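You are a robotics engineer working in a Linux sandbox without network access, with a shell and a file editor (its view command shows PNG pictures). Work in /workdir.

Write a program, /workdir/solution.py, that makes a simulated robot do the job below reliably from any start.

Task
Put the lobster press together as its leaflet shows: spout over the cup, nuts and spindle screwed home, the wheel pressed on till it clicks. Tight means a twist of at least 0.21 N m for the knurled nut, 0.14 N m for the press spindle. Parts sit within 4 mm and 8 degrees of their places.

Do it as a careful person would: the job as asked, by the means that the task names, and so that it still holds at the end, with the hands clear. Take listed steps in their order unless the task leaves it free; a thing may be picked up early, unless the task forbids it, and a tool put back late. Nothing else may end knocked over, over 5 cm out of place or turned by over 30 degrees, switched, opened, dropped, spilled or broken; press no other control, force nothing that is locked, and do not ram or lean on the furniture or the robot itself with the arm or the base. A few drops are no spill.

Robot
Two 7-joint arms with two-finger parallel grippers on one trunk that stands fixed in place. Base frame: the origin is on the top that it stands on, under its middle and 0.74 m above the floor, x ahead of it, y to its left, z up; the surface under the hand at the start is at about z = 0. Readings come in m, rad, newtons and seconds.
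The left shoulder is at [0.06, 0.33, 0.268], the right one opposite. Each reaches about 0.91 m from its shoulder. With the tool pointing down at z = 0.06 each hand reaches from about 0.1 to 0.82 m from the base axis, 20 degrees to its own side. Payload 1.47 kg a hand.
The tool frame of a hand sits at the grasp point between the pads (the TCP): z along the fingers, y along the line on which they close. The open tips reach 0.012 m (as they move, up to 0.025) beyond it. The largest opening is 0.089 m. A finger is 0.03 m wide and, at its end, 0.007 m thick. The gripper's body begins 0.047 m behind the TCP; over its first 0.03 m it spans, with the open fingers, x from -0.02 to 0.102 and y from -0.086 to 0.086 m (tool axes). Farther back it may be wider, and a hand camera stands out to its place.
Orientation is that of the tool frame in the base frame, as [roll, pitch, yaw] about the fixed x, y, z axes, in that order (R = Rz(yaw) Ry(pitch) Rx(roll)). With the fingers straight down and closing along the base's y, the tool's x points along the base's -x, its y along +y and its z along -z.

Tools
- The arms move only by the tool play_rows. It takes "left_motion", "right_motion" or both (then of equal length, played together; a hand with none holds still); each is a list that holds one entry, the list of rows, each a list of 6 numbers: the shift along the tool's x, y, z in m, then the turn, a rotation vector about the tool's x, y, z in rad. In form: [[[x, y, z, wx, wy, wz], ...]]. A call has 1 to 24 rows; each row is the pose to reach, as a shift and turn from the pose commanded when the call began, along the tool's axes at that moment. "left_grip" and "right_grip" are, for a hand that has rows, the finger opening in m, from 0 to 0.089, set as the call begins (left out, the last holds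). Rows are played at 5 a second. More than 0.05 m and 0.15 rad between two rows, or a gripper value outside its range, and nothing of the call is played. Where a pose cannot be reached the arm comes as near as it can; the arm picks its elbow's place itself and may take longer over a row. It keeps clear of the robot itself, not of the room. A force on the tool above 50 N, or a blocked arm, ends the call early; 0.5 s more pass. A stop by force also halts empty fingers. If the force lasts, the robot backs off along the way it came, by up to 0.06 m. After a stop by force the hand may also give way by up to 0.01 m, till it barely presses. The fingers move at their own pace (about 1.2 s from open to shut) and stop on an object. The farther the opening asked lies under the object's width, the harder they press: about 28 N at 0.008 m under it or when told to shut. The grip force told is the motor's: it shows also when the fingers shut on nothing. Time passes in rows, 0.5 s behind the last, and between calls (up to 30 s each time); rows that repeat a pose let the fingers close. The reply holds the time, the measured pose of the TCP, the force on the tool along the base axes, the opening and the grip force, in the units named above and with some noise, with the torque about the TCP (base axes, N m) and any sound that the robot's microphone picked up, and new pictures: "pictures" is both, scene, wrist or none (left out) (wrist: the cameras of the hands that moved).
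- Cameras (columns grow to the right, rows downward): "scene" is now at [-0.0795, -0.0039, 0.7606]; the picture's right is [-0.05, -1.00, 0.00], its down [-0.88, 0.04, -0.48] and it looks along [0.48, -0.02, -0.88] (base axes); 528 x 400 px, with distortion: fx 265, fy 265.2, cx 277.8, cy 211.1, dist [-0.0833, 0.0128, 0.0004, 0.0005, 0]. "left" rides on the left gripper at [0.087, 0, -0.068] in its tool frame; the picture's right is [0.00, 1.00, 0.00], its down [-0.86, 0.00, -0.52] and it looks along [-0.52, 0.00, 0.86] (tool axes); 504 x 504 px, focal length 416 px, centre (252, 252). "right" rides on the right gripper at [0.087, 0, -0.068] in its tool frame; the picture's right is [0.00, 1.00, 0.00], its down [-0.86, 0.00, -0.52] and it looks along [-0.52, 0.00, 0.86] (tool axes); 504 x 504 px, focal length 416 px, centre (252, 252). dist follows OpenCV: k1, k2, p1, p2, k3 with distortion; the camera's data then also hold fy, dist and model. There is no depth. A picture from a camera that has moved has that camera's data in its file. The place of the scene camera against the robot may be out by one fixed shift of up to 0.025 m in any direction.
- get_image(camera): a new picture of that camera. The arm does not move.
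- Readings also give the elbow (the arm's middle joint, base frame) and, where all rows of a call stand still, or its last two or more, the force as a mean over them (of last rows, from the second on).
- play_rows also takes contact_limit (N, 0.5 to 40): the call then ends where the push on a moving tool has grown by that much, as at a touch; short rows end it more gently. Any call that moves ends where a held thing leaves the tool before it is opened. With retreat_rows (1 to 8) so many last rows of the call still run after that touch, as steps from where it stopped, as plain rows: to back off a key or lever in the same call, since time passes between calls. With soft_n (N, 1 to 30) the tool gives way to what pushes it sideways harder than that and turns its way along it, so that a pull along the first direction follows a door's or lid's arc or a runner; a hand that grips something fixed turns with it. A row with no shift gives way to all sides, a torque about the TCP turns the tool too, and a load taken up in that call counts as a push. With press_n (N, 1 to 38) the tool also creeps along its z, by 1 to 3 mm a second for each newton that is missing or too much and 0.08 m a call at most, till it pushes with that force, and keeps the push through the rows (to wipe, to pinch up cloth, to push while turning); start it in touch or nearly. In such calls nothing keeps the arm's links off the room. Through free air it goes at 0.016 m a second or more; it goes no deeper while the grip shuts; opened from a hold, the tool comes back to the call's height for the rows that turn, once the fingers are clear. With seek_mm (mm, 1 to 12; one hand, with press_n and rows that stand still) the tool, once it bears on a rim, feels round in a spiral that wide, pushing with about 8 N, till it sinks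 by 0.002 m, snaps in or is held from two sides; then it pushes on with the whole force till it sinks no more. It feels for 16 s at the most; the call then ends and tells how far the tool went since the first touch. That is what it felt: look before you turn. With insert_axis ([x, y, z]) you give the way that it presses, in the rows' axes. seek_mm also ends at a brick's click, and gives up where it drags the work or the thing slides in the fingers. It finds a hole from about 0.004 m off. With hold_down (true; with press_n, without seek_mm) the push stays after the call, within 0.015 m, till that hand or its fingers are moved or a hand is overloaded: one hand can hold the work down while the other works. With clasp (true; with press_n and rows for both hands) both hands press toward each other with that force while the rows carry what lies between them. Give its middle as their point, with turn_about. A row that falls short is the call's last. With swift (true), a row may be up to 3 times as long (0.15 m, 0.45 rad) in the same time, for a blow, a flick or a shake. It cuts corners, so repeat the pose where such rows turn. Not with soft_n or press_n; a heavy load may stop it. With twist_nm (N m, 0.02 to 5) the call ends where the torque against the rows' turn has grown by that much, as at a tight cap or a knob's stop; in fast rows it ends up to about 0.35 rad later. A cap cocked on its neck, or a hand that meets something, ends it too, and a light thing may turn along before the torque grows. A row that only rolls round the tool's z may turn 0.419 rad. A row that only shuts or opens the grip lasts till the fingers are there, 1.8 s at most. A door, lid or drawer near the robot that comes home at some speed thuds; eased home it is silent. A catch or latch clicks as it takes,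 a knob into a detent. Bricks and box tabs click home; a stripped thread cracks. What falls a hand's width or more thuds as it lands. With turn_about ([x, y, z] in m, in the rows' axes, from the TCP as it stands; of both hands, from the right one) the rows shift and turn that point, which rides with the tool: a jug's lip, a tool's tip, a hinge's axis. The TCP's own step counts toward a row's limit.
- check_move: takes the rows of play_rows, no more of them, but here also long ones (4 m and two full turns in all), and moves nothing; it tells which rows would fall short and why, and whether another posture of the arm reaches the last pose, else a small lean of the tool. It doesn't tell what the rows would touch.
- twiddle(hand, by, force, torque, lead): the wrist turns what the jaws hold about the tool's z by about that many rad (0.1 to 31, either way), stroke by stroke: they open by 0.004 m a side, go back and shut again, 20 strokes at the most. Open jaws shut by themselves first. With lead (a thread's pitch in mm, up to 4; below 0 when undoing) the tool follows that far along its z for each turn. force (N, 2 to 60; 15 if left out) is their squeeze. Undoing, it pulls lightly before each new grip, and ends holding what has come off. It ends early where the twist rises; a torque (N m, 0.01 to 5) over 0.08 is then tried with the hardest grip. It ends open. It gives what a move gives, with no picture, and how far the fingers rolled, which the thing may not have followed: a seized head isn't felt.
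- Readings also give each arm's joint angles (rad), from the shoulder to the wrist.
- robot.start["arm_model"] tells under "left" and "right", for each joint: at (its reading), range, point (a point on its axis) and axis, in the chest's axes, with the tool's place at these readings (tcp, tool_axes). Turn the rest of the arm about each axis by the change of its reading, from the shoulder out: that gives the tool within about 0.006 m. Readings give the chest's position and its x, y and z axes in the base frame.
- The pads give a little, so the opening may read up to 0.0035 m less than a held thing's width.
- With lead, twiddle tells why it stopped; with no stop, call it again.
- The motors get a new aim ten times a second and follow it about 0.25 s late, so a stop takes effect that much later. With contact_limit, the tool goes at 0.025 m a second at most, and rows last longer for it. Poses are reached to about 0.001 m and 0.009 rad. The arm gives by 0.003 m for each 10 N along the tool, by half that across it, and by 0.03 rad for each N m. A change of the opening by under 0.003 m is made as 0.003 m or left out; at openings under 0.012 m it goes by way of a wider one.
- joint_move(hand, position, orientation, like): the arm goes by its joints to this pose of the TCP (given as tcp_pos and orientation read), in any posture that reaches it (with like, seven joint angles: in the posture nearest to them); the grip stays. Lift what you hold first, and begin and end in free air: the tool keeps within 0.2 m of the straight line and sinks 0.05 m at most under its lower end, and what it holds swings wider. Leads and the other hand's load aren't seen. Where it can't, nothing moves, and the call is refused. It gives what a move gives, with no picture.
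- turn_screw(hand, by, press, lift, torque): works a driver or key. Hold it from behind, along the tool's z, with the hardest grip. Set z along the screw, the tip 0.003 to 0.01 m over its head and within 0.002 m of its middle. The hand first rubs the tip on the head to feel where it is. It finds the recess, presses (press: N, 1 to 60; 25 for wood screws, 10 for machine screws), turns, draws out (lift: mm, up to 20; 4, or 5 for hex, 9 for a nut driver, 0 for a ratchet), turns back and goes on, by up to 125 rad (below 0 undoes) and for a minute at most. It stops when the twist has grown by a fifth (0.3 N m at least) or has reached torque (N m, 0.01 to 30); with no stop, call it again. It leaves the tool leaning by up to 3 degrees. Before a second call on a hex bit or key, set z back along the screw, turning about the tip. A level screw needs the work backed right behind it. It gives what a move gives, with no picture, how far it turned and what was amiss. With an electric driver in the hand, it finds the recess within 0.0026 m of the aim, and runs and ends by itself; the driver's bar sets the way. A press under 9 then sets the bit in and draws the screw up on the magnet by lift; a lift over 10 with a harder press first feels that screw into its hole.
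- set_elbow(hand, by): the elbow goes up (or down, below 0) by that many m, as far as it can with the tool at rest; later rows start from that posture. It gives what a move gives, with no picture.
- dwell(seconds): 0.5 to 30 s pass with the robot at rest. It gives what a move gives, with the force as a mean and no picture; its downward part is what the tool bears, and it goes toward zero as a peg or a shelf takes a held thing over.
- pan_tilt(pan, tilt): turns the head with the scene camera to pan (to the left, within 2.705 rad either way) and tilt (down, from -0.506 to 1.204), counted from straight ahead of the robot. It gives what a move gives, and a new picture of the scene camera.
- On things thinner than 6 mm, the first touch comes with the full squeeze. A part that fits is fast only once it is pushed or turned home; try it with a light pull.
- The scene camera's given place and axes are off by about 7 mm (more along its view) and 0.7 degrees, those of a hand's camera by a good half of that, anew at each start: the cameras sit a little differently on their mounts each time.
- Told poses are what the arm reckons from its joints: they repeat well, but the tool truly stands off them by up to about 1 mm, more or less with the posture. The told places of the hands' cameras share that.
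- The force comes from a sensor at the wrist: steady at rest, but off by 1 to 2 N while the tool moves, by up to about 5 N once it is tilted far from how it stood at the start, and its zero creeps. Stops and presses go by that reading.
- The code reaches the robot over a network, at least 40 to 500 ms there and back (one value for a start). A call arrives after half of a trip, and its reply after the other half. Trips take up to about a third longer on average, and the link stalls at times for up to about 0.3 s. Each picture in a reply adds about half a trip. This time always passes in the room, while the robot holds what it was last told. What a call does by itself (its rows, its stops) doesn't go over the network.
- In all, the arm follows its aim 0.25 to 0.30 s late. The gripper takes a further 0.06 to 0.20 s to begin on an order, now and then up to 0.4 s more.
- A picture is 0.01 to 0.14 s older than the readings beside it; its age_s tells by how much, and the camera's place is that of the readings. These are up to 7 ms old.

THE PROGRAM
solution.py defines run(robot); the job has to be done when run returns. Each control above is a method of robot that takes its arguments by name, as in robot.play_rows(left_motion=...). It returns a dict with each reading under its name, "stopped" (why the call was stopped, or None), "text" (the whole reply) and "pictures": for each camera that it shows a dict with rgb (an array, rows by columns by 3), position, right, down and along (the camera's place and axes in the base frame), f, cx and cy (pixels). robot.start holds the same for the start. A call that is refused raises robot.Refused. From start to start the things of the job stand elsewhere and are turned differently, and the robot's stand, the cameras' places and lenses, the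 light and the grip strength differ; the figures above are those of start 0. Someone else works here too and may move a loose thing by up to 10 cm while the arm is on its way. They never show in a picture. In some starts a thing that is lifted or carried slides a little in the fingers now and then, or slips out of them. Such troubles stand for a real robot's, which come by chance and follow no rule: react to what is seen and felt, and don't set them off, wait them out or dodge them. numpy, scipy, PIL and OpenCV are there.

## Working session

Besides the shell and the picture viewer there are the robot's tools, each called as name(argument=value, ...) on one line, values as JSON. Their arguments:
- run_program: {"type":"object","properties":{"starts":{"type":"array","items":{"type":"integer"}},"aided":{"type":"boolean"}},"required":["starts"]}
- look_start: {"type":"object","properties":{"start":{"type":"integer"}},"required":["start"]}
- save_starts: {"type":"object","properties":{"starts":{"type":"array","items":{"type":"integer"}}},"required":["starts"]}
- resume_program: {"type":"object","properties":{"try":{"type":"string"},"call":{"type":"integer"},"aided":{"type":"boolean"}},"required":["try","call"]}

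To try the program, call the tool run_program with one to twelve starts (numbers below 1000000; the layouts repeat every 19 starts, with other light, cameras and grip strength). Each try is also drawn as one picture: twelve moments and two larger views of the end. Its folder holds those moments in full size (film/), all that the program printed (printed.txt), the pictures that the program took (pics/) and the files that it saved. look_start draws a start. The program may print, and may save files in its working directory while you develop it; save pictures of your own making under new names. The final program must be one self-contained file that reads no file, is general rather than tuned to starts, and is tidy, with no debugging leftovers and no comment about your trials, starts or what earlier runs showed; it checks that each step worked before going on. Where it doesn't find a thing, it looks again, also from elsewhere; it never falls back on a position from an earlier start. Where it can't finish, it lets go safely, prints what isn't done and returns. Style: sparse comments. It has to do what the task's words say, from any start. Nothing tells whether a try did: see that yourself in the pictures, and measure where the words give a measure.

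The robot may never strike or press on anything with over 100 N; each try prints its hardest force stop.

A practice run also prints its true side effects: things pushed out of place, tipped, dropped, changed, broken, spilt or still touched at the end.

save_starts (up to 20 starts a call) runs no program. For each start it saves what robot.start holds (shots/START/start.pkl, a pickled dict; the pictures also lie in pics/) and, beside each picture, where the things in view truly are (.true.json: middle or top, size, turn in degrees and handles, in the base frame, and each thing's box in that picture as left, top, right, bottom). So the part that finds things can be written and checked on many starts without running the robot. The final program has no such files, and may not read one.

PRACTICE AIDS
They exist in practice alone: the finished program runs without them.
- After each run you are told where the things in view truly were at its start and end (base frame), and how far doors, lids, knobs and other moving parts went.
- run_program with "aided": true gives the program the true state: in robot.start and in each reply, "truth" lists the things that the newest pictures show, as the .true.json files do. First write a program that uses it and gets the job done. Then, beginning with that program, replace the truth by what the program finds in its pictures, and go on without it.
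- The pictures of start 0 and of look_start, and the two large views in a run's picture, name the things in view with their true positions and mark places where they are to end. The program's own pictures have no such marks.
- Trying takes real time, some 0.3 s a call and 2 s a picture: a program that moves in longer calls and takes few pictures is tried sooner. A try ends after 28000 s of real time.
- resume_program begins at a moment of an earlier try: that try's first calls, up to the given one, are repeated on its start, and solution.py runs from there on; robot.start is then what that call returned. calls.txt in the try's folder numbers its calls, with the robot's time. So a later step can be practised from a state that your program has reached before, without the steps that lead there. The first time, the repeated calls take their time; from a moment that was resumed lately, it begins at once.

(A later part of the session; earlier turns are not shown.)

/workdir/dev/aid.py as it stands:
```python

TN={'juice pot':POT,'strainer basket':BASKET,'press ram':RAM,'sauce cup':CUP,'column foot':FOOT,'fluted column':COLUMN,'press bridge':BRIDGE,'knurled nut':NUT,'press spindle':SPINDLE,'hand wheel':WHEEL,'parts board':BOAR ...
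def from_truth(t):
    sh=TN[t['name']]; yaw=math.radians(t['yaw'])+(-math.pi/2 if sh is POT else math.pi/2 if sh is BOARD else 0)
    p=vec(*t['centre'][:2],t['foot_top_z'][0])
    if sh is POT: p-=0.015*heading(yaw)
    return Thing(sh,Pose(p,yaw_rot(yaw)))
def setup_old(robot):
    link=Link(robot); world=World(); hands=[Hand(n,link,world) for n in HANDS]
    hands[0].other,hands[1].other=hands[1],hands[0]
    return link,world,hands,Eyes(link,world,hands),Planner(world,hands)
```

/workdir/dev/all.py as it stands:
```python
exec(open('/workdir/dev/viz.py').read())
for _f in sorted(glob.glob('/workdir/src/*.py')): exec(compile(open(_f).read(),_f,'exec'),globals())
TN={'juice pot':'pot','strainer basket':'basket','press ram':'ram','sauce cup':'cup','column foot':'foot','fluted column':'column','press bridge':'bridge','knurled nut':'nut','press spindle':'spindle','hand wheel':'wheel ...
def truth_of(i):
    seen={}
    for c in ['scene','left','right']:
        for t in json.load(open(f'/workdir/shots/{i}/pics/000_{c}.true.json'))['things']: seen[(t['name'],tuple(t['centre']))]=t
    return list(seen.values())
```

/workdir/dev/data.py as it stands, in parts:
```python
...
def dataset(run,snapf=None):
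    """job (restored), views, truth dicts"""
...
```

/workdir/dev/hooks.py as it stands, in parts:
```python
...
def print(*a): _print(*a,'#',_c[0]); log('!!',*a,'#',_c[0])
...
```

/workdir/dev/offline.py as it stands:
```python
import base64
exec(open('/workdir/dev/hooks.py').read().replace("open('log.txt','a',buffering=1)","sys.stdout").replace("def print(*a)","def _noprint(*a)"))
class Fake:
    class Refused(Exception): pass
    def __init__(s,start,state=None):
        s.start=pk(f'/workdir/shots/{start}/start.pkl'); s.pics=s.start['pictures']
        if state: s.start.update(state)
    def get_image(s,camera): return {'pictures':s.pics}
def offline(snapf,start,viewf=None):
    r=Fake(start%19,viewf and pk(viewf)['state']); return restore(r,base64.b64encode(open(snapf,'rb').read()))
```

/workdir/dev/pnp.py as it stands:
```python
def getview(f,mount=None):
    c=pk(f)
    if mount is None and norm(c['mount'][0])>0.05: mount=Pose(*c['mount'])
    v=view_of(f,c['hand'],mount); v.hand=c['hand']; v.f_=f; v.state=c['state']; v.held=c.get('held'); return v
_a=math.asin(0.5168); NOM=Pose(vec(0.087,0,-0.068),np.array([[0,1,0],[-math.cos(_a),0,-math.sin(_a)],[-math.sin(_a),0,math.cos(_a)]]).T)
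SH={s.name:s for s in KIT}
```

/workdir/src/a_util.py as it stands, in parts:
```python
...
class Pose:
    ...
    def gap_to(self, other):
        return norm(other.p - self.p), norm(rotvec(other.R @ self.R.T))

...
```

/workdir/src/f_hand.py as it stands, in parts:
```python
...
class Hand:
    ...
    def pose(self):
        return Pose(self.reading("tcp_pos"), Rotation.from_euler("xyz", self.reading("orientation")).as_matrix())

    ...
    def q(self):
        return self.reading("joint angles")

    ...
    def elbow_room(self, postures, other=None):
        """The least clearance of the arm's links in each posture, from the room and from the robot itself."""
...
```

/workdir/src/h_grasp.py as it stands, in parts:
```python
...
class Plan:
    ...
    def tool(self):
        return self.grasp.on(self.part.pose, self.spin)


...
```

```bash
cd /workdir && cat src/b_shape.py src/b_tparts.py
```

```text
# ---------------------------------------------------------------- shapes (given in mm)

def spaced(points, step):
    """Evenly spread points on a polyline, and its direction at each."""
    points = np.asarray(points, float)
    along = np.r_[0, np.cumsum(norm(np.diff(points, axis=0)))]
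    count = max(2, round(along[-1] / step))
    s = (np.arange(count) + 0.5) * along[-1] / count
    piece = np.searchsorted(along, s) - 1
    direction = unit(points[piece + 1] - points[piece])
    return points[piece] + direction * (s - along[piece])[:, None], direction


def hoop(radius, z, x=0.0, y=0.0):
    a = np.linspace(0, math.tau, 121)
    return np.c_[x + radius * np.cos(a), y + radius * np.sin(a), np.full_like(a, z)]


class Lathe:
    """A body of revolution, from its outline as (radius, height), counterclockwise."""
    CELL = 0.25 * MM

    def __init__(self, outline, at=(0, 0, 0), stuff="steel", hole=False):
        self.outline, self.at = np.array(outline, float) * MM, np.array(at, float) * MM
        self.stuff, self.hole = stuff, hole
        self.low = vec(0, self.outline[:, 1].min() - 4 * MM)
        self.high = self.outline.max(0) + 4 * MM

    @cached_property
    def table(self):
        grid = np.stack(np.meshgrid(*(np.arange(a, b + self.CELL, self.CELL)
                                      for a, b in zip(self.low, self.high)), indexing="ij"), -1)
        nearest, inside = np.full(grid.shape[:2], 9.0), np.zeros(grid.shape[:2], bool)
        for a, b in zip(self.outline, np.roll(self.outline, -1, 0)):
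            if a[0] or b[0]:
                s = np.clip((grid - a) @ (b - a) / ((b - a) @ (b - a)), 0, 1)
                nearest = np.minimum(nearest, norm(grid - a - s[..., None] * (b - a)))
            if a[1] != b[1]:
                s = (grid[..., 1] + 1e-7 - a[1]) / (b[1] - a[1])
                inside ^= (s >= 0) & (s < 1) & (grid[..., 0] < a[0] + s * (b[0] - a[0]))
        return np.where(inside, -nearest, nearest)

    def distance(self, points):
        d = points - self.at
        r, z = np.hypot(d[..., 0], d[..., 1]), d[..., 2]
        rc, zc = np.minimum(r, self.high[0]), np.clip(z, self.low[1], self.high[1])
        near = self.table[(rc / self.CELL + 0.5).astype(int), ((zc - self.low[1]) / self.CELL + 0.5).astype(int)]
        return np.where((r > rc) | (z != zc), np.hypot(near, np.hypot(r - rc, z - zc)), near)

    def flanks(self):
        for a, b in zip(self.outline, np.roll(self.outline, -1, 0)):
            if a[0] or b[0]:
                yield a, b

    def contour(self, eye, step):
        eye = eye - self.at
        reach, bearing = math.hypot(eye[0], eye[1]), math.atan2(eye[1], eye[0])
        for a, b in self.flanks():
            dr, dz = b - a
            if dz < step * 0.8 or reach < 1e-6 or self.hole:
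                continue
            c = (a[0] + dr * (eye[2] - a[1]) / dz) / reach
            if abs(c) < 0.97:
                for sign in (-1, 1):
                    out = heading(bearing + sign * math.acos(c))
                    yield spaced([self.at + out * r + UP * z for r, z in (a, b)], step)

    def skin(self, step):
        for a, b in self.flanks():
            for r, z in np.linspace(a, b, 2 + int(norm(b - a) / step))[:-1]:
                yield spaced(hoop(max(r, 1e-4), z), step)[0] + self.at


class Tube:
    hole = False

    def __init__(self, line, radius, stuff="steel"):
        self.line, self.radius, self.stuff = np.array(line, float) * MM, radius * MM, stuff

    def distance(self, points):
        nearest = 9.0
        for a, b in zip(self.line, self.line[1:]):
            s = np.clip((points - a) @ (b - a) / ((b - a) @ (b - a)), 0, 1)
            nearest = np.minimum(nearest, norm(points - a - s[..., None] * (b - a)))
        return nearest - self.radius

    def contour(self, eye, step):
        middle, along = spaced(self.line, step)
        aside = unit(np.cross(along, eye - middle)) * self.radius
        return (middle + aside, along), (middle - aside, along)

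    def skin(self, step):
        middle, along = spaced(self.line, step)
        aside = unit(np.cross(along, UP + 0.01))
        return [middle + self.radius * d for d in (aside, -aside, np.cross(aside, along), np.cross(along, aside))]


class Torus(Tube):
    def __init__(self, major, z, radius, stuff):
        super().__init__(hoop(major, z), radius, stuff)
        self.major, self.z = major * MM, z * MM

    def distance(self, points):
        return np.hypot(norm(points[..., :2]) - self.major, points[..., 2] - self.z) - self.radius


class Block:
    hole = False

    def __init__(self, low, high, stuff="steel", frame=Pose(), rounding=0.0):
        self.low, self.high = np.array(low, float) * MM, np.array(high, float) * MM
        self.stuff, self.frame, self.rounding = stuff, frame, rounding * MM

    def distance(self, points):
        d = np.abs(self.frame.local(points) - (self.low + self.high) / 2) - (self.high - self.low) / 2 + self.rounding
        return norm(np.maximum(d, 0)) + np.minimum(d.max(-1), 0) - self.rounding

    def corners(self):
        return self.frame([np.where([i & 1, i & 2, i & 4], self.high - self.rounding, self.low + self.rounding)
                           for i in range(8)])

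    def lines(self):
        c = self.corners() / MM
        return [c[[i, i | bit]] for i in range(8) for bit in (1, 2, 4) if not i & bit]

    def contour(self, eye, step):
        for line in self.lines() if self.rounding else ():
            for points, along in Tube(line, self.rounding / MM).contour(eye, step):
                if self.distance(points[len(points) // 2]) > -1e-6:
                    yield points, along

    def skin(self, step):
        grid = np.stack(np.meshgrid(*(np.linspace(a, b, 2 + int((b - a) / step))
                                      for a, b in zip(self.low, self.high))), -1).reshape(-1, 3)
        return [self.frame(grid[(np.isclose(grid, self.low) | np.isclose(grid, self.high)).any(1)])]


class Shape:
    """Solids with the sharp edges that show on them. Turning it by `period` about z changes nothing;
    tipped about x by any of `tips` (degrees) it also lies still. `telltale` picks the edges that must show."""

    def __init__(self, name, solids, lines, period=0.0, step=2.0, tips=(), telltale=None):
        self.name, self.solids, self.period, self.step = name, solids, period, step * MM
        self.tips, self.telltale = tips, telltale
        self.lines = [np.array(line, float) * MM for line in lines]
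        self.creases = [spaced(line, self.step) for line in self.lines]
        self.skins = [np.vstack(list(s.skin(2.5 * self.step))) for s in solids if not s.hole]
        self.skin = np.vstack(self.skins)
        thin = slice(None, None, max(1, len(self.skin) // 160))
        self.dots = self.skin[thin]
        self.stuffs = np.repeat([s.stuff for s in solids if not s.hole], [len(s) for s in self.skins])[thin]
        self.middle = (self.skin.min(0) + self.skin.max(0)) / 2
        if period < 4:
            self.middle[:2] = 0
        self.size = norm(self.skin - self.middle).max()
        self.sketches = {}

    def distance(self, points):
        d = np.min([s.distance(points) for s in self.solids if not s.hole], 0)
        for s in self.solids:
            if s.hole:
                d = np.maximum(d, -s.distance(points))
        return d

    def resting(self, tip, yaw):
        """The pose in which it lies on a level top, its middle over the origin."""
        R = yaw_rot(yaw) @ rot([math.radians(tip), 0, 0])
        return Pose(-R @ self.middle * [1, 1, 0] - UP * (self.skin @ R[2]).min(), R)

    def rests(self, tips, fineness):
        """Resting poses, turned in steps that move no point by more than `fineness`."""
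        poses = []
        for tip in tips:
            period = self.period if tip % 180 == 0 or self.period == math.pi else math.tau
            count = max(1, math.ceil(period * self.size / fineness))
            poses += [self.resting(tip, period * i / count) for i in range(count)]
        return poses

    def hides(self, points, eye):
        """Which points this shape covers, seen from the eye (all in its own frame)."""
        way = unit(eye - points)
        near = np.einsum("ij,ij->i", self.middle - points, way)
        half = np.sqrt(np.maximum(self.size ** 2 - norm(self.middle - points) ** 2 + near ** 2, 0))
        first, last = np.maximum(near - half, 0), np.minimum(near + half, norm(eye - points))
        hidden = np.zeros(len(points), bool)
        open_ = np.flatnonzero(last > first)
        t = first[open_] + 0.8 * MM
        for _ in range(30):
            if not len(open_):
                break
            d = self.distance(points[open_] + t[:, None] * way[open_])
            hidden[open_[d < -0.3 * MM]] = True
            t = t + np.maximum(d, 1.5 * MM)
            keep = (d >= -0.3 * MM) & (t < last[open_])
            open_, t = open_[keep], t[keep]
        return hidden

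    def edges(self, eye):
        """Visible edge points and their directions, in the shape's own frame."""
        pieces = self.creases + [piece for s in self.solids for piece in s.contour(eye, self.step)]
        points, along = (np.vstack(x) for x in zip(*pieces))
        seen = ~self.hides(points, eye)
        return points[seen], along[seen]

    def sketch(self, eye):
        """A few of the edges seen from about this direction."""
        key = tuple(np.round(7 * unit(eye - self.middle)).astype(int))
        if key not in self.sketches:
            points, along = self.edges(self.middle + max(0.4, 3.5 * self.size) * unit(vec(*key) + 0.01))
            some = np.linspace(0, len(points) - 1, min(len(points), 72)).astype(int)
            self.sketches[key] = points[some], along[some]
        return self.sketches[key]


class Thing:
    def __init__(self, shape, pose, score=0.0):
        self.shape, self.pose, self.score = shape, pose, score

    @property
    def middle(self):
        return self.pose(self.shape.middle)

    @property
    def dots(self):
        return self.pose(self.shape.dots)

    @property
    def tilt(self):
        return angle(self.pose.axis, UP)

    def distance(self, points):
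        return self.shape.distance(self.pose.local(points))

    def hides(self, points, eye):
        return self.shape.hides(self.pose.local(points), self.pose.local(eye))



# ---------------------------------------------------------------- the press (sizes in mm)

def rings(*pairs, x=0.0, y=0.0):
    return [hoop(r, z, x, y) for r, z in pairs]


def vessel(name, foot, rim, height, stuff, step, spout=()):
    inner, floor = rim - 2.45, (foot - 2.35, 3.8)
    body = Lathe([(0, 0), (foot - 1.6, 0), (foot, 1.6), (rim, height), (inner, height), floor, (0, floor[1])], stuff=stuff)
    edges = rings((rim, height), (inner, height), (foot, 1.6), floor)
    return Shape(name, [body, *spout], edges, math.tau if spout else 0.0, step, (89, 180))


def make_base():
    solids, lines = [Block((-117.5, -107.5, 0), (61.5, 107.5, 19.9), "dark", rounding=3.6)], []
    for inner, outer, x in ((47.15, 51, 0), (21.4, 25.2, -82)):
        solids.append(Lathe([(inner, 20), (outer, 20), (outer, 25.35), (inner, 25.35)], (x, 0, 0), "brass"))
        lines += rings((inner, 25.35), (outer, 25.35), x=x)
    for side in (-1, 1):
        solids.append(Lathe([(0, 20), (4.75, 20), (4.75, 166.8), (3.8, 167.8), (0, 167.8)], (0, 80 * side, 0)))
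        lines += rings((4, 167.8), y=80 * side) + rings((5.6, 20.3), x=-98, y=88 * side)
    return Shape("base", solids, lines, math.tau, 3)


def make_board():
    plate = Block((-109.5, -114.5, 0), (109.5, 114.5, 8), "wood")
    holder = Lathe([(6.5, 8), (12.5, 8), (12.5, 37), (6.5, 37)], (22, 80, 0), "wood")
    pegs = [Lathe([(0, 8), (4.5, 8), (4.5, 24), (0, 24)], (80, y, 0), "wood") for y in (20, 80)]
    return Shape("board", [plate, holder, *pegs], plate.lines() + rings((6.5, 37), (12.5, 37), x=22, y=80), math.tau, 4)


def make_leaflet():
    sheet = Block((0, -210, 0), (1, 210, 297), "paper", Pose(R=rot([0, 0.468, 0])))
    flap = Block((0, -210, 0), (193, 210, 1), "paper")
    return Shape("leaflet", [sheet, flap], [sheet.lines()[i] for i in (1, 2, 6, 9)], math.tau, 8)


def make_bridge():
    bar = Block((-97.6, -14.7, 0), (97.6, 14.7, 17.7))
    holes = (-80, 5.85), (0, 6.75), (80, 5.85)
    bores = [Lathe([(0, -2), (r, -2), (r, 20), (0, 20)], (x, 0, 0), hole=True) for x, r in holes]
    lines = bar.lines() + [line for x, r in holes for line in rings((r, 17.7), (r, 0), x=x)]
    return Shape("bridge", [bar, *bores], lines, math.pi, 2.5, (90,), lambda points: np.abs(points[:, 1]) < 0.014)


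def make_wheel():
    hub = Lathe([(0, 0), (11.9, 0), (11.9, 22), (6, 27), (0, 27)], stuff="brass")
    spokes = [Tube([heading(a) * r + UP * 8.8 for r in (12, 39.5)], 2.5, "brass") for a in np.arange(6) * math.pi / 3]
    rim = Torus(43.9, 8.8, 4.7, "dark")
    return Shape("wheel", [rim, hub, *spokes], rings((11.9, 22), (11.9, 0)), math.pi / 3, 2.5, (160,))


BASE, BOARD, LEAFLET, BRIDGE, WHEEL = make_base(), make_board(), make_leaflet(), make_bridge(), make_wheel()
CUP = vessel("cup", 20.05, 21.3, 30.8, "steel", 2)
POT = vessel("pot", 45.85, 45.85, 65.7, "steel", 3, [Tube([(46, 0, 41.7), (62, 0, 46), (74, 0, 41)], 3.5)])
POT_BODY = vessel("pot", 45.85, 45.85, 65.7, "steel", 3)
BASKET = vessel("basket", 41, 41, 81.8, "copper", 3)
RAM = Shape("ram", [Lathe([(0, 0), (35.3, 0), (36.3, 1), (36.3, 6), (8.9, 10), (8.9, 79), (14, 79), (14, 95.7),
                           (12.5, 97.2), (0, 97.2)])],
            rings((36.3, 0.7), (36.3, 6), (14, 79), (12.5, 97.2)), step=2.5, tips=(104, 180))
FOOT = Shape("foot", [Lathe([(6.5, 0), (15, 0), (15.8, 1), (15.8, 17), (15, 18), (6.6, 18), (5.6, 17), (5.6, 1)],
                            stuff="brass")],
             rings((15, 18), (6.6, 18), (15.8, 17), (15.8, 1), (15, 0), (6.6, 0)), step=1.5, tips=(90,))
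COLUMN = Shape("column", [Lathe([(6.6, 0), (11.5, 0), (11.5, 6), (10.5, 7), (10.5, 93), (11.5, 94), (11.5, 99.8),
                                 (6.6, 99.8), (5.5, 98.6), (5.5, 1.2)])],
               rings((11.5, 0), (11.5, 99.8), (6.6, 0), (6.6, 99.8), (5.5, 98.6), (5.5, 1.2)), tips=(90,))
NUT = Shape("nut", [Lathe([(5.2, 0), (11.2, 0), (14.4, 2.9), (14.4, 16), (9.5, 20), (5, 24), (0, 25), (0, 14), (5.2, 14)],
                          stuff="brass")], rings((14.4, 2.9), (14.4, 16), (5.2, 0)), step=1.5, tips=(90, 140))
SPINDLE = Shape("spindle", [Lathe([(0, 0), (4.2, 0), (5.9, 3), (5.9, 28.2), (0, 28.2)]),
                            Lathe([(0, 28.2), (13.7, 28.2), (13.7, 42.4), (0, 42.4)], stuff="brass"),
                            Lathe([(0, 42.4), (4.85, 42.4), (4.85, 56.7), (3.7, 57.7), (0, 57.7)])],
                rings((4.2, 0), (13.7, 28.2), (13.7, 42.4), (3.7, 57.7)), step=1.5, tips=(74, 90, 122, 180))
KIT = {BASKET: 1, WHEEL: 1, POT: 1, BRIDGE: 1, RAM: 1, COLUMN: 2, SPINDLE: 1, FOOT: 2, NUT: 2, CUP: 1}
```

```bash
cd /workdir && cat src/c_vision.py; cat tmp/t9.py tmp/t11.py; ls tmp dev; ls -d runs/* tries/* 2>/dev/null | tail -30
```

```text
# ---------------------------------------------------------------- pictures

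def tip_depth(gap):
    """How far the fingertips stand out beyond the tool point at this opening."""
    return float(np.interp(gap, [0, 0.02, 0.032, 0.05, 0.07, 0.089], [24.5, 25, 24.7, 22.6, 18.6, 12.1])) * MM


def finger_blocks(gap):
    half, tip = gap / 2 / MM, tip_depth(gap) / MM
    sizes = [((-15, half, tip - 42), (15.5, half + 7.8, tip)),
             ((-8, half + 6, tip - 45), (8, half + 13, tip - 10)),
             ((-15, half + 2, tip - 75), (15, half + 21, tip - 39)),
             ((-8, half + 15, tip - 80), (8, half + 45, tip - 46))]
    return [Block(low, high, frame=Pose(R=np.diag([1.0, side, 1.0]))) for side in (-1, 1) for low, high in sizes]


def told_pose(picture):
    return Pose(picture["position"], np.array([picture[k] for k in ("right", "down", "along")]).T)


def sample(image, uv):
    uv = uv.astype(np.float32)
    return cv2.remap(image, uv[..., 0], uv[..., 1], cv2.INTER_CUBIC, borderMode=cv2.BORDER_REPLICATE)


class View:
    """A picture with its camera's pose, its edge field and its colour classes."""

    def __init__(self, picture, pose):
        self.rgb, self.f, self.pose = np.ascontiguousarray(picture["rgb"]), picture["f"], pose
        self.centre = vec(picture["cx"], picture["cy"]) - 0.5
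        self.frame = np.ones(self.rgb.shape[:2], np.uint8)
        if "dist" in picture:
            self.straighten(picture)
        self.frame[:3] = self.frame[-3:] = self.frame[:, :3] = self.frame[:, -3:] = 0
        self.free, self.vote_maps, self.tool, self.gap = self.frame, {}, None, None
        self.analyse()

    def mount_on(self, tool, mount, gap):
        self.tool, self.gap, self.pose, self.free = tool, gap, tool @ mount, self.frame.copy()
        for block in finger_blocks(gap):
            self.blank(tool(block.corners()), 3)

    def straighten(self, picture):
        lens = np.array([[self.f, 0, self.centre[0]], [0, picture.get("fy", self.f), self.centre[1]], [0, 0, 1]])
        self.f, self.centre = self.f * 1.4, self.centre * 1.5
        plain = np.array([[self.f, 0, self.centre[0]], [0, self.f, self.centre[1]], [0, 0, 1]])
        size = tuple(int(1.5 * n) for n in self.rgb.shape[1::-1])
        maps = cv2.initUndistortRectifyMap(lens, np.array(picture["dist"], float), None, plain, size, cv2.CV_32FC1)
        self.rgb = cv2.remap(self.rgb, *maps, cv2.INTER_CUBIC, borderMode=cv2.BORDER_REPLICATE)
        self.frame = cv2.remap(self.frame, *maps, cv2.INTER_NEAREST)

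    def blank(self, points, margin):
        """Leaves out the part of the picture that a convex body covers."""
        ahead = points[self.pose.local(points)[:, 2] > 0.02]
        if len(ahead) > 2:
            hull = cv2.convexHull(self.project(ahead).round().astype(np.int32))
            cv2.fillConvexPoly(self.free, hull, 0)
            cv2.polylines(self.free, [hull], True, 0, 2 * margin)

    def analyse(self):
        image = cv2.GaussianBlur(self.rgb.astype(np.float32), (0, 0), 0.8)
        light = image.mean(2)
        plain = (np.ptp(image, axis=2) < 0.22 * light) & (light > 50) & (light < 235)
        if plain.sum() > 500:
            white = np.median(image[plain] / light[plain, None], 0)
            image = image / white
        red, green, blue = image.transpose(2, 0, 1)
        self.field = np.zeros(light.shape + (2,), np.float32)
        for layer in (light, 0.5 * (red + green) - blue, red - green):
            layer = layer - 0.7 * cv2.GaussianBlur(layer, (0, 0), 4)
            gx, gy = (cv2.Scharr(layer, cv2.CV_32F, *d, scale=1 / 32) for d in ((1, 0), (0, 1)))
            self.field += np.dstack([gx * gx - gy * gy, 2 * gx * gy])
        self.field /= (cv2.GaussianBlur(light, (0, 0), 10)[..., None] + 60) ** 2
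        self.grain = max(0.006, 2.6 * math.sqrt(np.percentile(norm(self.field)[self.free > 0], 35)))
        self.yellow, self.red = np.log((green + 8) / (blue + 8)), np.log((red + 8) / (green + 8))

    def votes(self, slack):
        """For eight edge directions, how much each pixel speaks for such an edge within `slack` pixels."""
        if slack not in self.vote_maps:
            energy = norm(self.field)
            ridge = energy >= 0.75 * cv2.dilate(energy, np.ones((3, 3)))
            disc = cv2.getStructuringElement(cv2.MORPH_ELLIPSE, (2 * slack + 1,) * 2)
            maps = []
            for a in np.arange(8) * math.pi / 4:
                agreement = np.maximum(self.field @ np.float32([math.cos(a), math.sin(a)]) / (energy + 1e-12), 0)
                near = cv2.dilate(ridge * agreement ** 3 * energy / (energy + np.float32(self.grain ** 2)), disc)
                near = cv2.GaussianBlur(near, (0, 0), 0.5 * slack)
                maps.append(near - 0.12 - 0.6 * cv2.blur(near, (41, 41)))
            self.vote_maps[slack] = np.array(maps, np.float32)
        return self.vote_maps[slack]

    def project(self, points):
        d = self.pose.local(points)
        return self.centre + self.f * d[..., :2] / np.maximum(d[..., 2:], 0.01)

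    def ray(self, uv):
        uv = (np.asarray(uv, float) - self.centre) / self.f
        return np.concatenate([uv, np.ones_like(uv[..., :1])], -1) @ self.pose.R.T

    def at_height(self, uv, z):
        way = self.ray(uv)
        return self.pose.p + way * ((z - self.pose.p[2]) / np.minimum(way[..., 2:], -0.05))

    def shows(self, points):
        u, v = np.moveaxis(self.project(points).round().astype(int), -1, 0)
        rows, columns = self.free.shape
        return self.free[np.clip(v, 0, rows - 1), np.clip(u, 0, columns - 1)] > 0


class Trace:
    """A shape's visible edges in one view, with the picture's edges that lie across each."""

    def __init__(self, view, shape, pose, width, others=(), keep=None):
        points, along = shape.edges(pose.local(view.pose.p))
        if keep is not None:
            points, along = points[keep(points)], along[keep(points)]
        self.view, self.total = view, len(points)
        seen = view.shows(pose(points))
        for other in others:
            seen[seen] = ~other.hides(pose(points[seen]), view.pose.p)
        self.points, along = points[seen], along[seen]
        self.uv = view.project(pose(self.points))
        tangent = view.project(pose(self.points + along * 1e-4)) - self.uv
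        self.weight = np.minimum(norm(tangent) / 1e-4 * shape.step / 3, 1.0)
        tangent = unit(tangent)
        self.normal = tangent[:, ::-1] * [-1, 1]
        s = np.arange(-width - 0.5, width + 0.6, 0.5)
        self.offset = self.strength = np.zeros((0, len(s) - 2))
        if not seen.any():
            return
        across = self.uv[:, None] + s[:, None] * self.normal[:, None]
        field = sum(sample(view.field, across + t * tangent[:, None]) for t in (-1.2, 0, 1.2)) / 3
        nx, ny = self.normal.T
        energy = np.maximum(field[..., 0] * (nx * nx - ny * ny)[:, None] + field[..., 1] * (2 * nx * ny)[:, None], 0)
        before, here, after = energy[:, :-2], energy[:, 1:-1], energy[:, 2:]
        peak = (here > before) & (here >= after)
        self.offset = s[1:-1] + 0.25 * peak * (before - after) / np.minimum(before - 2 * here + after, -1e-12)
        halo = 0.2 * (cv2.dilate(here, np.ones((1, 17))) - here)
        self.strength = peak * here / (here + halo + view.grain ** 2)

    def shift(self, pose):
        return np.einsum("ij,ij->i", self.view.project(pose(self.points)) - self.uv, self.normal)

    def pull(self, shift, spread):
        """How far each edge point should move, and how much that counts."""
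        d = self.offset - shift[:, None]
        w = self.strength ** 2 * np.exp(-0.5 * (d / spread) ** 2)
        total = w.sum(1) + 1e-9
        return (w * d).sum(1) / total, self.weight * total / (total + 0.25)

    def support(self, pose):
        d = self.offset - self.shift(pose)[:, None]
        return (self.strength * np.exp(-0.5 * (d / 0.9) ** 2)).max(1, initial=0)


def nudged(pose, about, x):
    """The pose moved by x[:3] and turned by x[3:] about a point."""
    return pose.turned(rot(x[3:]), about).shifted(x[:3])


def settle(traces, slopes, start, spreads):
    """Robust least squares for unknowns with a unit prior, given how each trace shifts with them."""
    x = start.copy()
    for spread in spreads:
        H, g = np.eye(len(x)), -x
        for trace, J in zip(traces, slopes):
            d, w = trace.pull(J @ (x - start), spread)
            w = w * 0.25 / spread ** 2
            H, g = H + (J.T * w) @ J, g + J.T @ (w * d)
        x = x + np.linalg.solve(H, g)
    return x


def fit(views, shape, pose, loose, width=5.0, others=(), frame=np.eye(3), keep=None, about=None):
    """Lays a shape on the edges in the views; `loose` is the expected error in the frame's six directions."""
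    about = pose(shape.middle) if about is None else about
    basis = np.kron(np.eye(2), frame) * loose
    x = np.zeros(6)
    for spreads in ([0.6 * width, 0.45 * width, 0.3 * width], [0.35 * width, 1.5, 1.2], [1.0, 0.8, 0.8]):
        now = nudged(pose, about, basis @ x)
        traces = [Trace(v, shape, now, math.ceil(2.2 * spreads[0] + 1), others, keep) for v in views]
        probes = [nudged(pose, about, basis @ (x + 0.01 * e)) for e in np.eye(6)]
        slopes = [np.stack([t.shift(p) for p in probes], 1) / 0.01 for t in traces]
        x = settle(traces, slopes, x, np.repeat(spreads, 2))
    thing = Thing(shape, nudged(pose, about, basis @ x))
    weights, supports = np.array([(t.weight.sum(), t.weight @ t.support(thing.pose)) for t in traces]).T
    thing.score, thing.scores = supports.sum() / (weights.sum() + 2), supports / (weights + 2)
    thing.evidence = (supports - 0.45 * weights).sum()
    if shape.telltale:
        marks = np.concatenate([t.support(thing.pose)[shape.telltale(t.points)] for t in traces])
        thing.score = min(thing.score, 0.15 + marks.sum() / (len(marks) + 2))
    thing.seen = sum(len(t.points) for t in traces) / max(1, sum(t.total for t in traces))
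    return thing


def scan(view, votes, pose, edges, shifts):
    """For each shift of the posed edges, how much the votes speak for them."""
    points, along = edges
    _, rows, columns = votes.shape
    tangent = view.project(pose(points + 1e-3 * along)) - view.project(pose(points))
    weight = np.minimum(norm(tangent) / (norm(tangent).max() * 0.7), 1).astype(np.float32)
    layer = np.round(np.arctan2(tangent[:, 0], -tangent[:, 1]) * 8 / math.pi).astype(np.int32) % 8
    x, y, z = (shifts @ view.pose.R).astype(np.float32).T[:, :, None] + view.pose.local(pose(points)).astype(np.float32).T[:, None]
    scale = view.f / np.maximum(z, 0.01)
    u = np.clip(x * scale + float(view.centre[0] + 0.5), 0, columns - 1).astype(np.int32)
    v = np.clip(y * scale + float(view.centre[1] + 0.5), 0, rows - 1).astype(np.int32)
    return votes.ravel()[(layer * rows + v) * columns + u] @ weight / weight.sum()


def sweep(view, shape, rests, centre, reach, free, slack=2, count=3, floor=None):
    """Slides a shape over the bench in each resting pose; gives the poses with the most edges behind them."""
    votes = view.votes(slack) * free
    cell = 1.1 * slack * norm(view.pose.p - centre) / view.f
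    side = min(40, math.ceil(2 * reach / cell))
    spread = (np.arange(side) - (side - 1) / 2) * cell
    square = np.stack(np.meshgrid(spread, spread, [0.0]), -1).reshape(-1, 3)
    tiles = math.ceil(2 * reach / (side * cell) - 0.01)
    found = []
    for i in np.ndindex(tiles, tiles):
        middle = centre * [1, 1, 0] + vec(*(np.array(i) - (tiles - 1) / 2), 0) * side * cell
        tile = square + UP * (floor(middle + square)[:, None] if floor else 0)
        tile = tile[~np.isnan(tile[:, 2])]
        if not view.shows(middle + tile + rests[0](shape.middle)).any():
            continue
        for rest in rests:
            pose = rest.shifted(middle)
            score = scan(view, votes, pose, shape.sketch(pose.local(view.pose.p)), tile)
            for _ in range(2):
                best = score.argmax()
                found.append((float(score[best]), pose, tile[best]))
                score[norm(tile - tile[best]) < 0.015] = -1
    kept = []
    for score, pose, shift in sorted(found, key=lambda f: -f[0]):
        thing = Thing(shape, pose.shifted(shift), score)
        if all(norm(thing.middle - k.middle) > 0.015 for k in kept):
            kept.append(thing)
        if len(kept) == count:
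            break
    return kept
exec(open('dev/data.py').read())
job,more=offline('runs/020_start0/s119.pkl',0,'runs/020_start0/v028.pkl')
h=job.hands[0]; print(h.pose.p,h.pose.axis,h.q,h.elbow_room(h.q[None]))
start,outline,other=h.pose,h.outline(),h.other.body()
for goal in list(h.parking())[:4]:
    ends=outline.at(start,goal); end_room=h.world.clearance(ends,also=[other]).min(); print('goal',goal.p,end_room)
    for rise,crossing,descent in list(h.ways(start,goal))[::2]:
        rows=rise+crossing+descent; balls=outline.at(*rows); across=slice(len(rise),len(rise)+len(crossing))
        room=h.world.clearance(balls,also=[other]); p=h.arm.follow(h.q,rows)
        print(len(rows),balls.centres[across,:,2].min().round(3),room[across].min().round(3),room.min().round(3),None if p is None else h.elbow_room(p).min().round(3))
# offline planning over all layouts from the truth
exec(open('dev/data.py').read())
for n in map(int,sys.argv[1:]):
    r=Fake(n); job=Job(r); w=job.world; job.link.call=lambda *a,**k: 1/0
    job.eyes.find_press(); T=truth_of(n)
    for t in T:
        if t['name']=='lobster press leaflet': pass
        elif t['name']=='parts board': w.board=from_truth(t)
        else:
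            th=from_truth(t)
            if t['tilt']>50: th.pose=th.shape.resting(74,0.3).shifted(vec(*t['centre'][:2],0))
            w.loose.append(th)
    out=f'{n} base {w.base.pose.p[:2].round(2)} '; t0=time.process_time()
    for k in range(4):
        part=job.boxed_in(); plan=part and (job.planner.staging(part) or job.planner.unblocking(part))
        if part: out+=f'[boxed {part.shape.name} -> {plan and (plan.part.shape.name,plan.goal.p.round(2))}] '
        if not plan: break
        plan.part.pose=plan.goal
    out+=f'{time.process_time()-t0:.0f}s; '
    for step in STEPS:
        t0=time.process_time()
        for k in range(4 if any(t.shape is step.shape for t in w.loose) else 0):
            try: plan,direct=job.choose(step)
            except Setback as e: out+=f'{step.shape.name} FAIL {e} '; break
            out+=f"{plan.part.shape.name[:4]} {plan.hand.name[0]}{plan.cost:.1f}"+(f" l{angle(plan.grasp.tool.axis,-UP):.1f}" if angle(plan.grasp.tool.axis,-UP)>0.01 else '')+(' ' if direct else f' STAGE{plan.goal.p.round(2)} ')
            if direct: w.loose.remove(plan.part); break
            plan.part.pose=plan.goal
        dt=time.process_time()-t0; out+=(f'{dt:.0f}s; ' if dt>4 else '; '); w.placed.append(Thing(step.shape,w.base.pose@step.place))
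    print(out,flush=True)
dev:
aid.py
all.py
base0.py
base1.py
blob.sh
build.sh
bundle.py
data.py
dims.py
hooks.py
joint.py
kin0.py
obs11.py
offline.py
p_cal.py
p_close.py
p_phys.py
p_r1.py
p_r2.py
p_self.py
p_survey.py
p_sv2.py
pnp.py
viz.py

tmp:
a.png
b.png
b1.pkl
b2.pkl
b3.pkl
blob.py
c1.py
c10.py
c11.py
c12.py
c13.py
c14.py
c2.py
c3.py
c4.py
c5.py
c6.py
c7.py
c8.py
c9.py
g.py
k.py
l1.py
leaf.py
m2.py
m9.pkl
mont.py
mountL4.pkl
mountL4c.pkl
mountR4.pkl
mountR4b.pkl
mountR4c.pkl
o0
o1
o1.txt
o2.txt
rows0.pkl
rows1.pkl
s1.py
sheet.py
sheet0.png
sheet1.png
sheet2.png
src_bak1
src_bak2
t1.py
t10.py
t11.py
t12.py
t13.py
t14.py
t2.py
t3.py
t4.py
t5.py
t6.py
t7.py
t8.py
t9.py
tr.py
v.py
w_016_start1.pkl
w_016_start2.pkl
w_017_start24.pkl
w_017_start25.pkl
w_017_start28.pkl
w_017_start31.pkl
w_017_start32.pkl
w_017_start35.pkl
runs/010_start3
runs/010_start7
runs/011_start0
runs/012_start0
runs/013_start0
runs/014_start0
runs/015_start0
runs/016_start1
runs/016_start2
runs/017_start24
runs/017_start25
runs/017_start28
runs/017_start31
runs/017_start32
runs/017_start35
runs/018_start0
runs/019_start0
runs/019_start3
runs/020_start0
runs/021_start1
runs/021_start12
runs/021_start13
runs/021_start15
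runs/021_start16
runs/021_start2
runs/021_start4
runs/021_start5
runs/021_start8
runs/021_start9
runs/022_start13
```

```bash
cd /workdir && cat dev/p_self.py dev/data.py | head -120; ls runs/022_start13 | head -20; cat runs/022_start13/log.txt | cut -c1-260 | head -60
```

```text
def run(robot):
    job=Job(robot); job.eyes.find_press(); out=[]; rng=np.random.default_rng(1); shown=0
    for h in job.hands:
        h.other.park()
        for name,target in (('other',h.other.arm.foot),('own',h.arm.foot),('mast',vec(0,0,0))):
            for k in range(12):
                for _ in range(200):
                    bearing=rng.uniform(-0.3,1.2)*(h.arm.side if name=='other' else -h.arm.side) if name!='mast' else rng.uniform(-0.8,0.8)
                    R=tool_down(rng.uniform(0,math.tau),rng.choice([0,0,0.35,-0.35,0.6,-0.6])); z=rng.uniform(0.15,0.25)
                    a=Pose(target+heading(bearing)*(0.33 if name=='own' else 0.27)+UP*z,R)
                    if h.posture_for(a)[1]<1.5 and h.world.clearance(h.outline().at(a))[0]>0.03 and h.route(h.q,a): break
                else: continue
                try: h.travel(a,detour=False)
                except Setback as e: log('travel',e); continue
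                rows=[h.pose.shifted(-heading(bearing)*0.01*i) for i in range(1,25)]; back=h.pose.inv()
                r=robot.check_move(**{f'{h.name}_motion':[[[float(x) for x in (*d.p,*rotvec(d.R))] for d in (back@p for p in rows)]]})
                if shown<2: _print({k:v for k,v in r.items() if k!='pictures'}); shown+=1
                out.append(dict(hand=h.name,name=name,q=h.q,oq=h.other.q,rows=[(p.p,p.R) for p in rows],text=r['text']))
    pickle.dump(out,open('self.pkl','wb')); snap(job)
exec(open('/workdir/dev/all.py').read()); exec(open('/workdir/dev/pnp.py').read()); exec(open('/workdir/dev/offline.py').read()); exec(open('/workdir/dev/aid.py').read())
def dataset(run,snapf=None):
    """job (restored), views, truth dicts"""
    d=f'/workdir/runs/{run}'; n=int(run.split('start')[1])
    job,more=offline(snapf or sorted(glob.glob(d+'/s*.pkl'))[0],n%19); views=[]; truth={}
    H={h.name:h for h in job.hands}
    for f in sorted(glob.glob(d+'/v*.pkl')):
        c=pk(f); h=H[c['hand']]; job.link.state.update(c['state']); job.link.state['pictures']={h.name:c}
        v=View(c,h.pose@h.mount); v.mount_on(h.pose,h.mount,h.gap); v.hand=h.name; v.n=int(f[-7:-4]); v.state=c['state']; v.held=c.get('held'); v.truth=c.get('truth')
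        v.robot=h.other.body()+Balls(h.arm.balls(h.q[None])[:,TRUNK_BALLS],h.arm.radii[TRUNK_BALLS]); views.append(v)
        for t in c.get('truth') or []:
            if t['name'] in TN: truth[(t['name'],tuple(t['centre']))]=t
    return job,views,list(truth.values())
def tcentre(t):
    p=vec(*t['centre'])
    if TN[t['name']] is POT: p-=0.015*heading(math.radians(t['yaw'])-math.pi/2)
    return p
SURVEYS=['016_start1','016_start2']+[f'017_start{i}' for i in (24,25,28,31,32,35)]
calls.txt
film
film.png
log.txt
pics
printed.txt
s103.pkl
self.pkl
solution.py
  call 81 play_rows t 395.0 stopped in row 9 (right hand): the arm was blocked (upper arm on something outside); the commanded pose is now the measured one None
travel stopped in row 9 (right hand): the arm was blocked (upper arm on something outside); the commanded pose is now the measured one
  call 83 play_rows t 404.9 stopped in row 5 (right hand): the arm was blocked (forearm on something outside); the commanded pose is now the measured one None
travel stopped in row 5 (right hand): the arm was blocked (forearm on something outside); the commanded pose is now the measured one
  call 85 play_rows t 445.6 stopped in row 18 (right hand): the arm was blocked (upper arm on something outside); the commanded pose is now the measured one None
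travel stopped in row 18 (right hand): the arm was blocked (upper arm on something outside); the commanded pose is now the measured one
```

```bash
cd /workdir && grep -h "joint_move" runs/021_*/log.txt | cut -c1-250 | head -20; grep -h "joint_move" runs/022_start13/calls.txt | head -20 | cut -c1-300; for s in 5 8 9 12 16; do echo == $s; grep "^!!" runs/021_start$s/log.txt | cut -c1-160 | uniq -c | head -14; done
```

```text
  call 15 joint_move t 62.3 None None
  call 16 joint_move t 67.5 None None
  call 18 joint_move t 72.6 None None
  call 19 joint_move t 75.6 None None
  call 340 joint_move t 1259.4 None None
  REFUSED 32 joint_move joint_move was refused (it found no way there; nothing moved)
  REFUSED 33 joint_move joint_move was refused (it found no way there; nothing moved)
  REFUSED 34 joint_move joint_move was refused (it found no way there; nothing moved)
  REFUSED 35 joint_move joint_move was refused (it found no way there; nothing moved)
  REFUSED 36 joint_move joint_move was refused (it found no way there; nothing moved)
  REFUSED 37 joint_move joint_move was refused (it found no way there; nothing moved)
  call 123 joint_move t 375.2 None None
  call 76 joint_move t 233.3 None None
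  call 86 joint_move t 256.7 None None
  call 140 joint_move t 367.1 None None
  call 201 joint_move t 486.2 None None
  call 137 joint_move t 363.8 None None
  call 19 joint_move t 82.7 None None
  call 382 joint_move t 1360.4 None None
  call 16 joint_move t 72.2 None None
== 5
      1 !! Giving up: no clear way for the arm. # 0
      1 !! Not done: cup, pot, basket, ram, foot, foot, column, column, bridge, nut, nut, spindle, wheel. # 2
== 8
      1 !! The cup: is no longer where it was. # 64
      1 !! The cup: slipped out of the fingers. # 85
      1 !! The cup: no clear way for the arm. # 94
      1 !! The cup: the pot had to be set down elsewhere first. # 113
      1 !! The cup: can't be grasped where it seems to be. # 113
      1 !! The cup: no clear way for the arm. # 128
      1 !! The cup: can't be grasped where it seems to be. # 128
      1 !! The cup: no clear way for the arm. # 133
      1 !! The cup: can't be grasped where it seems to be. # 133
      1 !! The cup: no clear way for the arm. # 138
      1 !! The cup: can't be grasped where it seems to be. # 138
      1 !! The cup: no clear way for the arm. # 143
      1 !! Giving up: the cup could not be put in place. # 143
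      1 !! Not done: cup, pot, basket, ram, foot, foot, column, column, bridge, nut, nut, spindle, wheel. # 147
== 9
      1 !! The ram: no clear way for the arm. # 91
      1 !! The foot: the foot had to be set down elsewhere first. # 152
      1 !! The foot: is no longer where it was. # 159
      1 !! The bridge: no clear way for the arm. # 224
     11 !! The bridge: no clear way for the arm. # 236
      1 !! Giving up: the bridge could not be put in place. # 236
      1 !! Not done: bridge, nut, nut, spindle, wheel. # 236
== 12
      1 !! The cup: no clear way for the arm. # 25
      1 !! The cup: no clear way for the arm. # 27
      1 !! The cup: the arm fell short. # 29
      1 !! The cup: no clear way for the arm. # 31
      1 !! The cup: no clear way for the arm. # 39
      1 !! The column: no clear way for the arm. # 178
      1 !! The column: no clear way for the arm. # 179
      1 !! The column: no clear way for the arm. # 180
      1 !! The column: no clear way for the arm. # 181
      1 !! The column: no clear way for the arm. # 182
      1 !! The column: no clear way for the arm. # 183
      1 !! The column: no clear way for the arm. # 184
      1 !! The column: no clear way for the arm. # 185
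      1 !! The column: no clear way for the arm. # 186
== 16
      1 !! The cup: no clear way for the arm. # 30
      1 !! The foot: slipped out of the fingers. # 141
      1 !! The spindle: slipped out of the fingers. # 338
      1 !! The wheel: no clear way for the arm. # 379
      1 !! The wheel: no clear way for the arm. # 381
      1 !! The wheel: the arm fell short. # 384
      1 !! The wheel: play_rows was refused (row 1 steps farther than a row can; nothing moved). # 386
      1 !! The wheel: play_rows was refused (row 1 steps farther than a row can; nothing moved). # 388
      1 !! The wheel: play_rows was refused (row 1 steps farther than a row can; nothing moved). # 390
      1 !! The wheel: the arm fell short. # 391
      1 !! The wheel: play_rows was refused (row 1 steps farther than a row can; nothing moved). # 393
      1 !! The wheel: the arm fell short. # 394
      1 !! The wheel: play_rows was refused (row 1 steps farther than a row can; nothing moved). # 396
      1 !! The wheel: play_rows was refused (row 1 steps farther than a row can; nothing moved). # 398
```

```bash
cd /workdir && cp -r src tmp/src_bak3 && cat dev/all.py dev/aid.py | head -60; cat > tmp/t15.py <<'E'
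exec(open('dev/data.py').read())
for run in ['021_start1','021_start13','021_start9']:
    job,views,_=dataset(run); H={h.name:h for h in job.hands}; errs=[]
    for v in views:
        job.link.state.update(v.state); h=H[v.hand]; errs.append([*(h.arm.tool(h.q).p-h.pose.p)*1000,h.arm.tool(h.q).gap_to(h.pose)[1]*1000,h.elbow_room(h.q[None])[0]*1000,h.q[2]])
    errs=np.array(errs); print(run,np.abs(errs).max(0).round(1),errs.mean(0).round(1))
print(h.arm.limits)
E
python tmp/t15.py; grep -n "joint_move" runs/021_start1/calls.txt runs/021_start2/calls.txt | head -5 | cut -c1-400
```

```text
exec(open('/workdir/dev/viz.py').read())
for _f in sorted(glob.glob('/workdir/src/*.py')): exec(compile(open(_f).read(),_f,'exec'),globals())
TN={'juice pot':'pot','strainer basket':'basket','press ram':'ram','sauce cup':'cup','column foot':'foot','fluted column':'column','press bridge':'bridge','knurled nut':'nut','press spindle':'spindle','hand wheel':'wheel','lobster press leaflet':'leaflet','parts board':'board'}
def truth_of(i):
    seen={}
    for c in ['scene','left','right']:
        for t in json.load(open(f'/workdir/shots/{i}/pics/000_{c}.true.json'))['things']: seen[(t['name'],tuple(t['centre']))]=t
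    return list(seen.values())

TN={'juice pot':POT,'strainer basket':BASKET,'press ram':RAM,'sauce cup':CUP,'column foot':FOOT,'fluted column':COLUMN,'press bridge':BRIDGE,'knurled nut':NUT,'press spindle':SPINDLE,'hand wheel':WHEEL,'parts board':BOARD}
def from_truth(t):
    sh=TN[t['name']]; yaw=math.radians(t['yaw'])+(-math.pi/2 if sh is POT else math.pi/2 if sh is BOARD else 0)
    p=vec(*t['centre'][:2],t['foot_top_z'][0])
    if sh is POT: p-=0.015*heading(yaw)
    return Thing(sh,Pose(p,yaw_rot(yaw)))
def setup_old(robot):
    link=Link(robot); world=World(); hands=[Hand(n,link,world) for n in HANDS]
    hands[0].other,hands[1].other=hands[1],hands[0]
    return link,world,hands,Eyes(link,world,hands),Planner(world,hands)
021_start1 [ 0.8  1.   1.   3.9 40.   1.3] [ 0.  -0.1 -0.   1.7 38.5  0.3]
021_start13 [ 0.8  0.7  0.7  3.5 40.   2.7] [-0.  -0.  -0.   1.6 38.2  0.7]
021_start9 [ 1.2  0.9  0.8  3.1 40.   1.7] [-0.  -0.1  0.1  1.6 38.2  0.4]
[[-3.05433  3.05433]
 [-2.02458  2.05949]
 [-3.05433  3.05433]
 [-0.05236  3.15905]
 [-3.05433  3.05433]
 [-1.65806  3.10669]
 [-3.05433  3.05433]]
runs/021_start1/calls.txt:15:15 62.3 s joint_move
runs/021_start1/calls.txt:16:16 67.5 s joint_move
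runs/021_start1/calls.txt:18:18 72.6 s joint_move
runs/021_start1/calls.txt:19:19 75.6 s joint_move
runs/021_start1/calls.txt:340:340 1259.4 s joint_move
```

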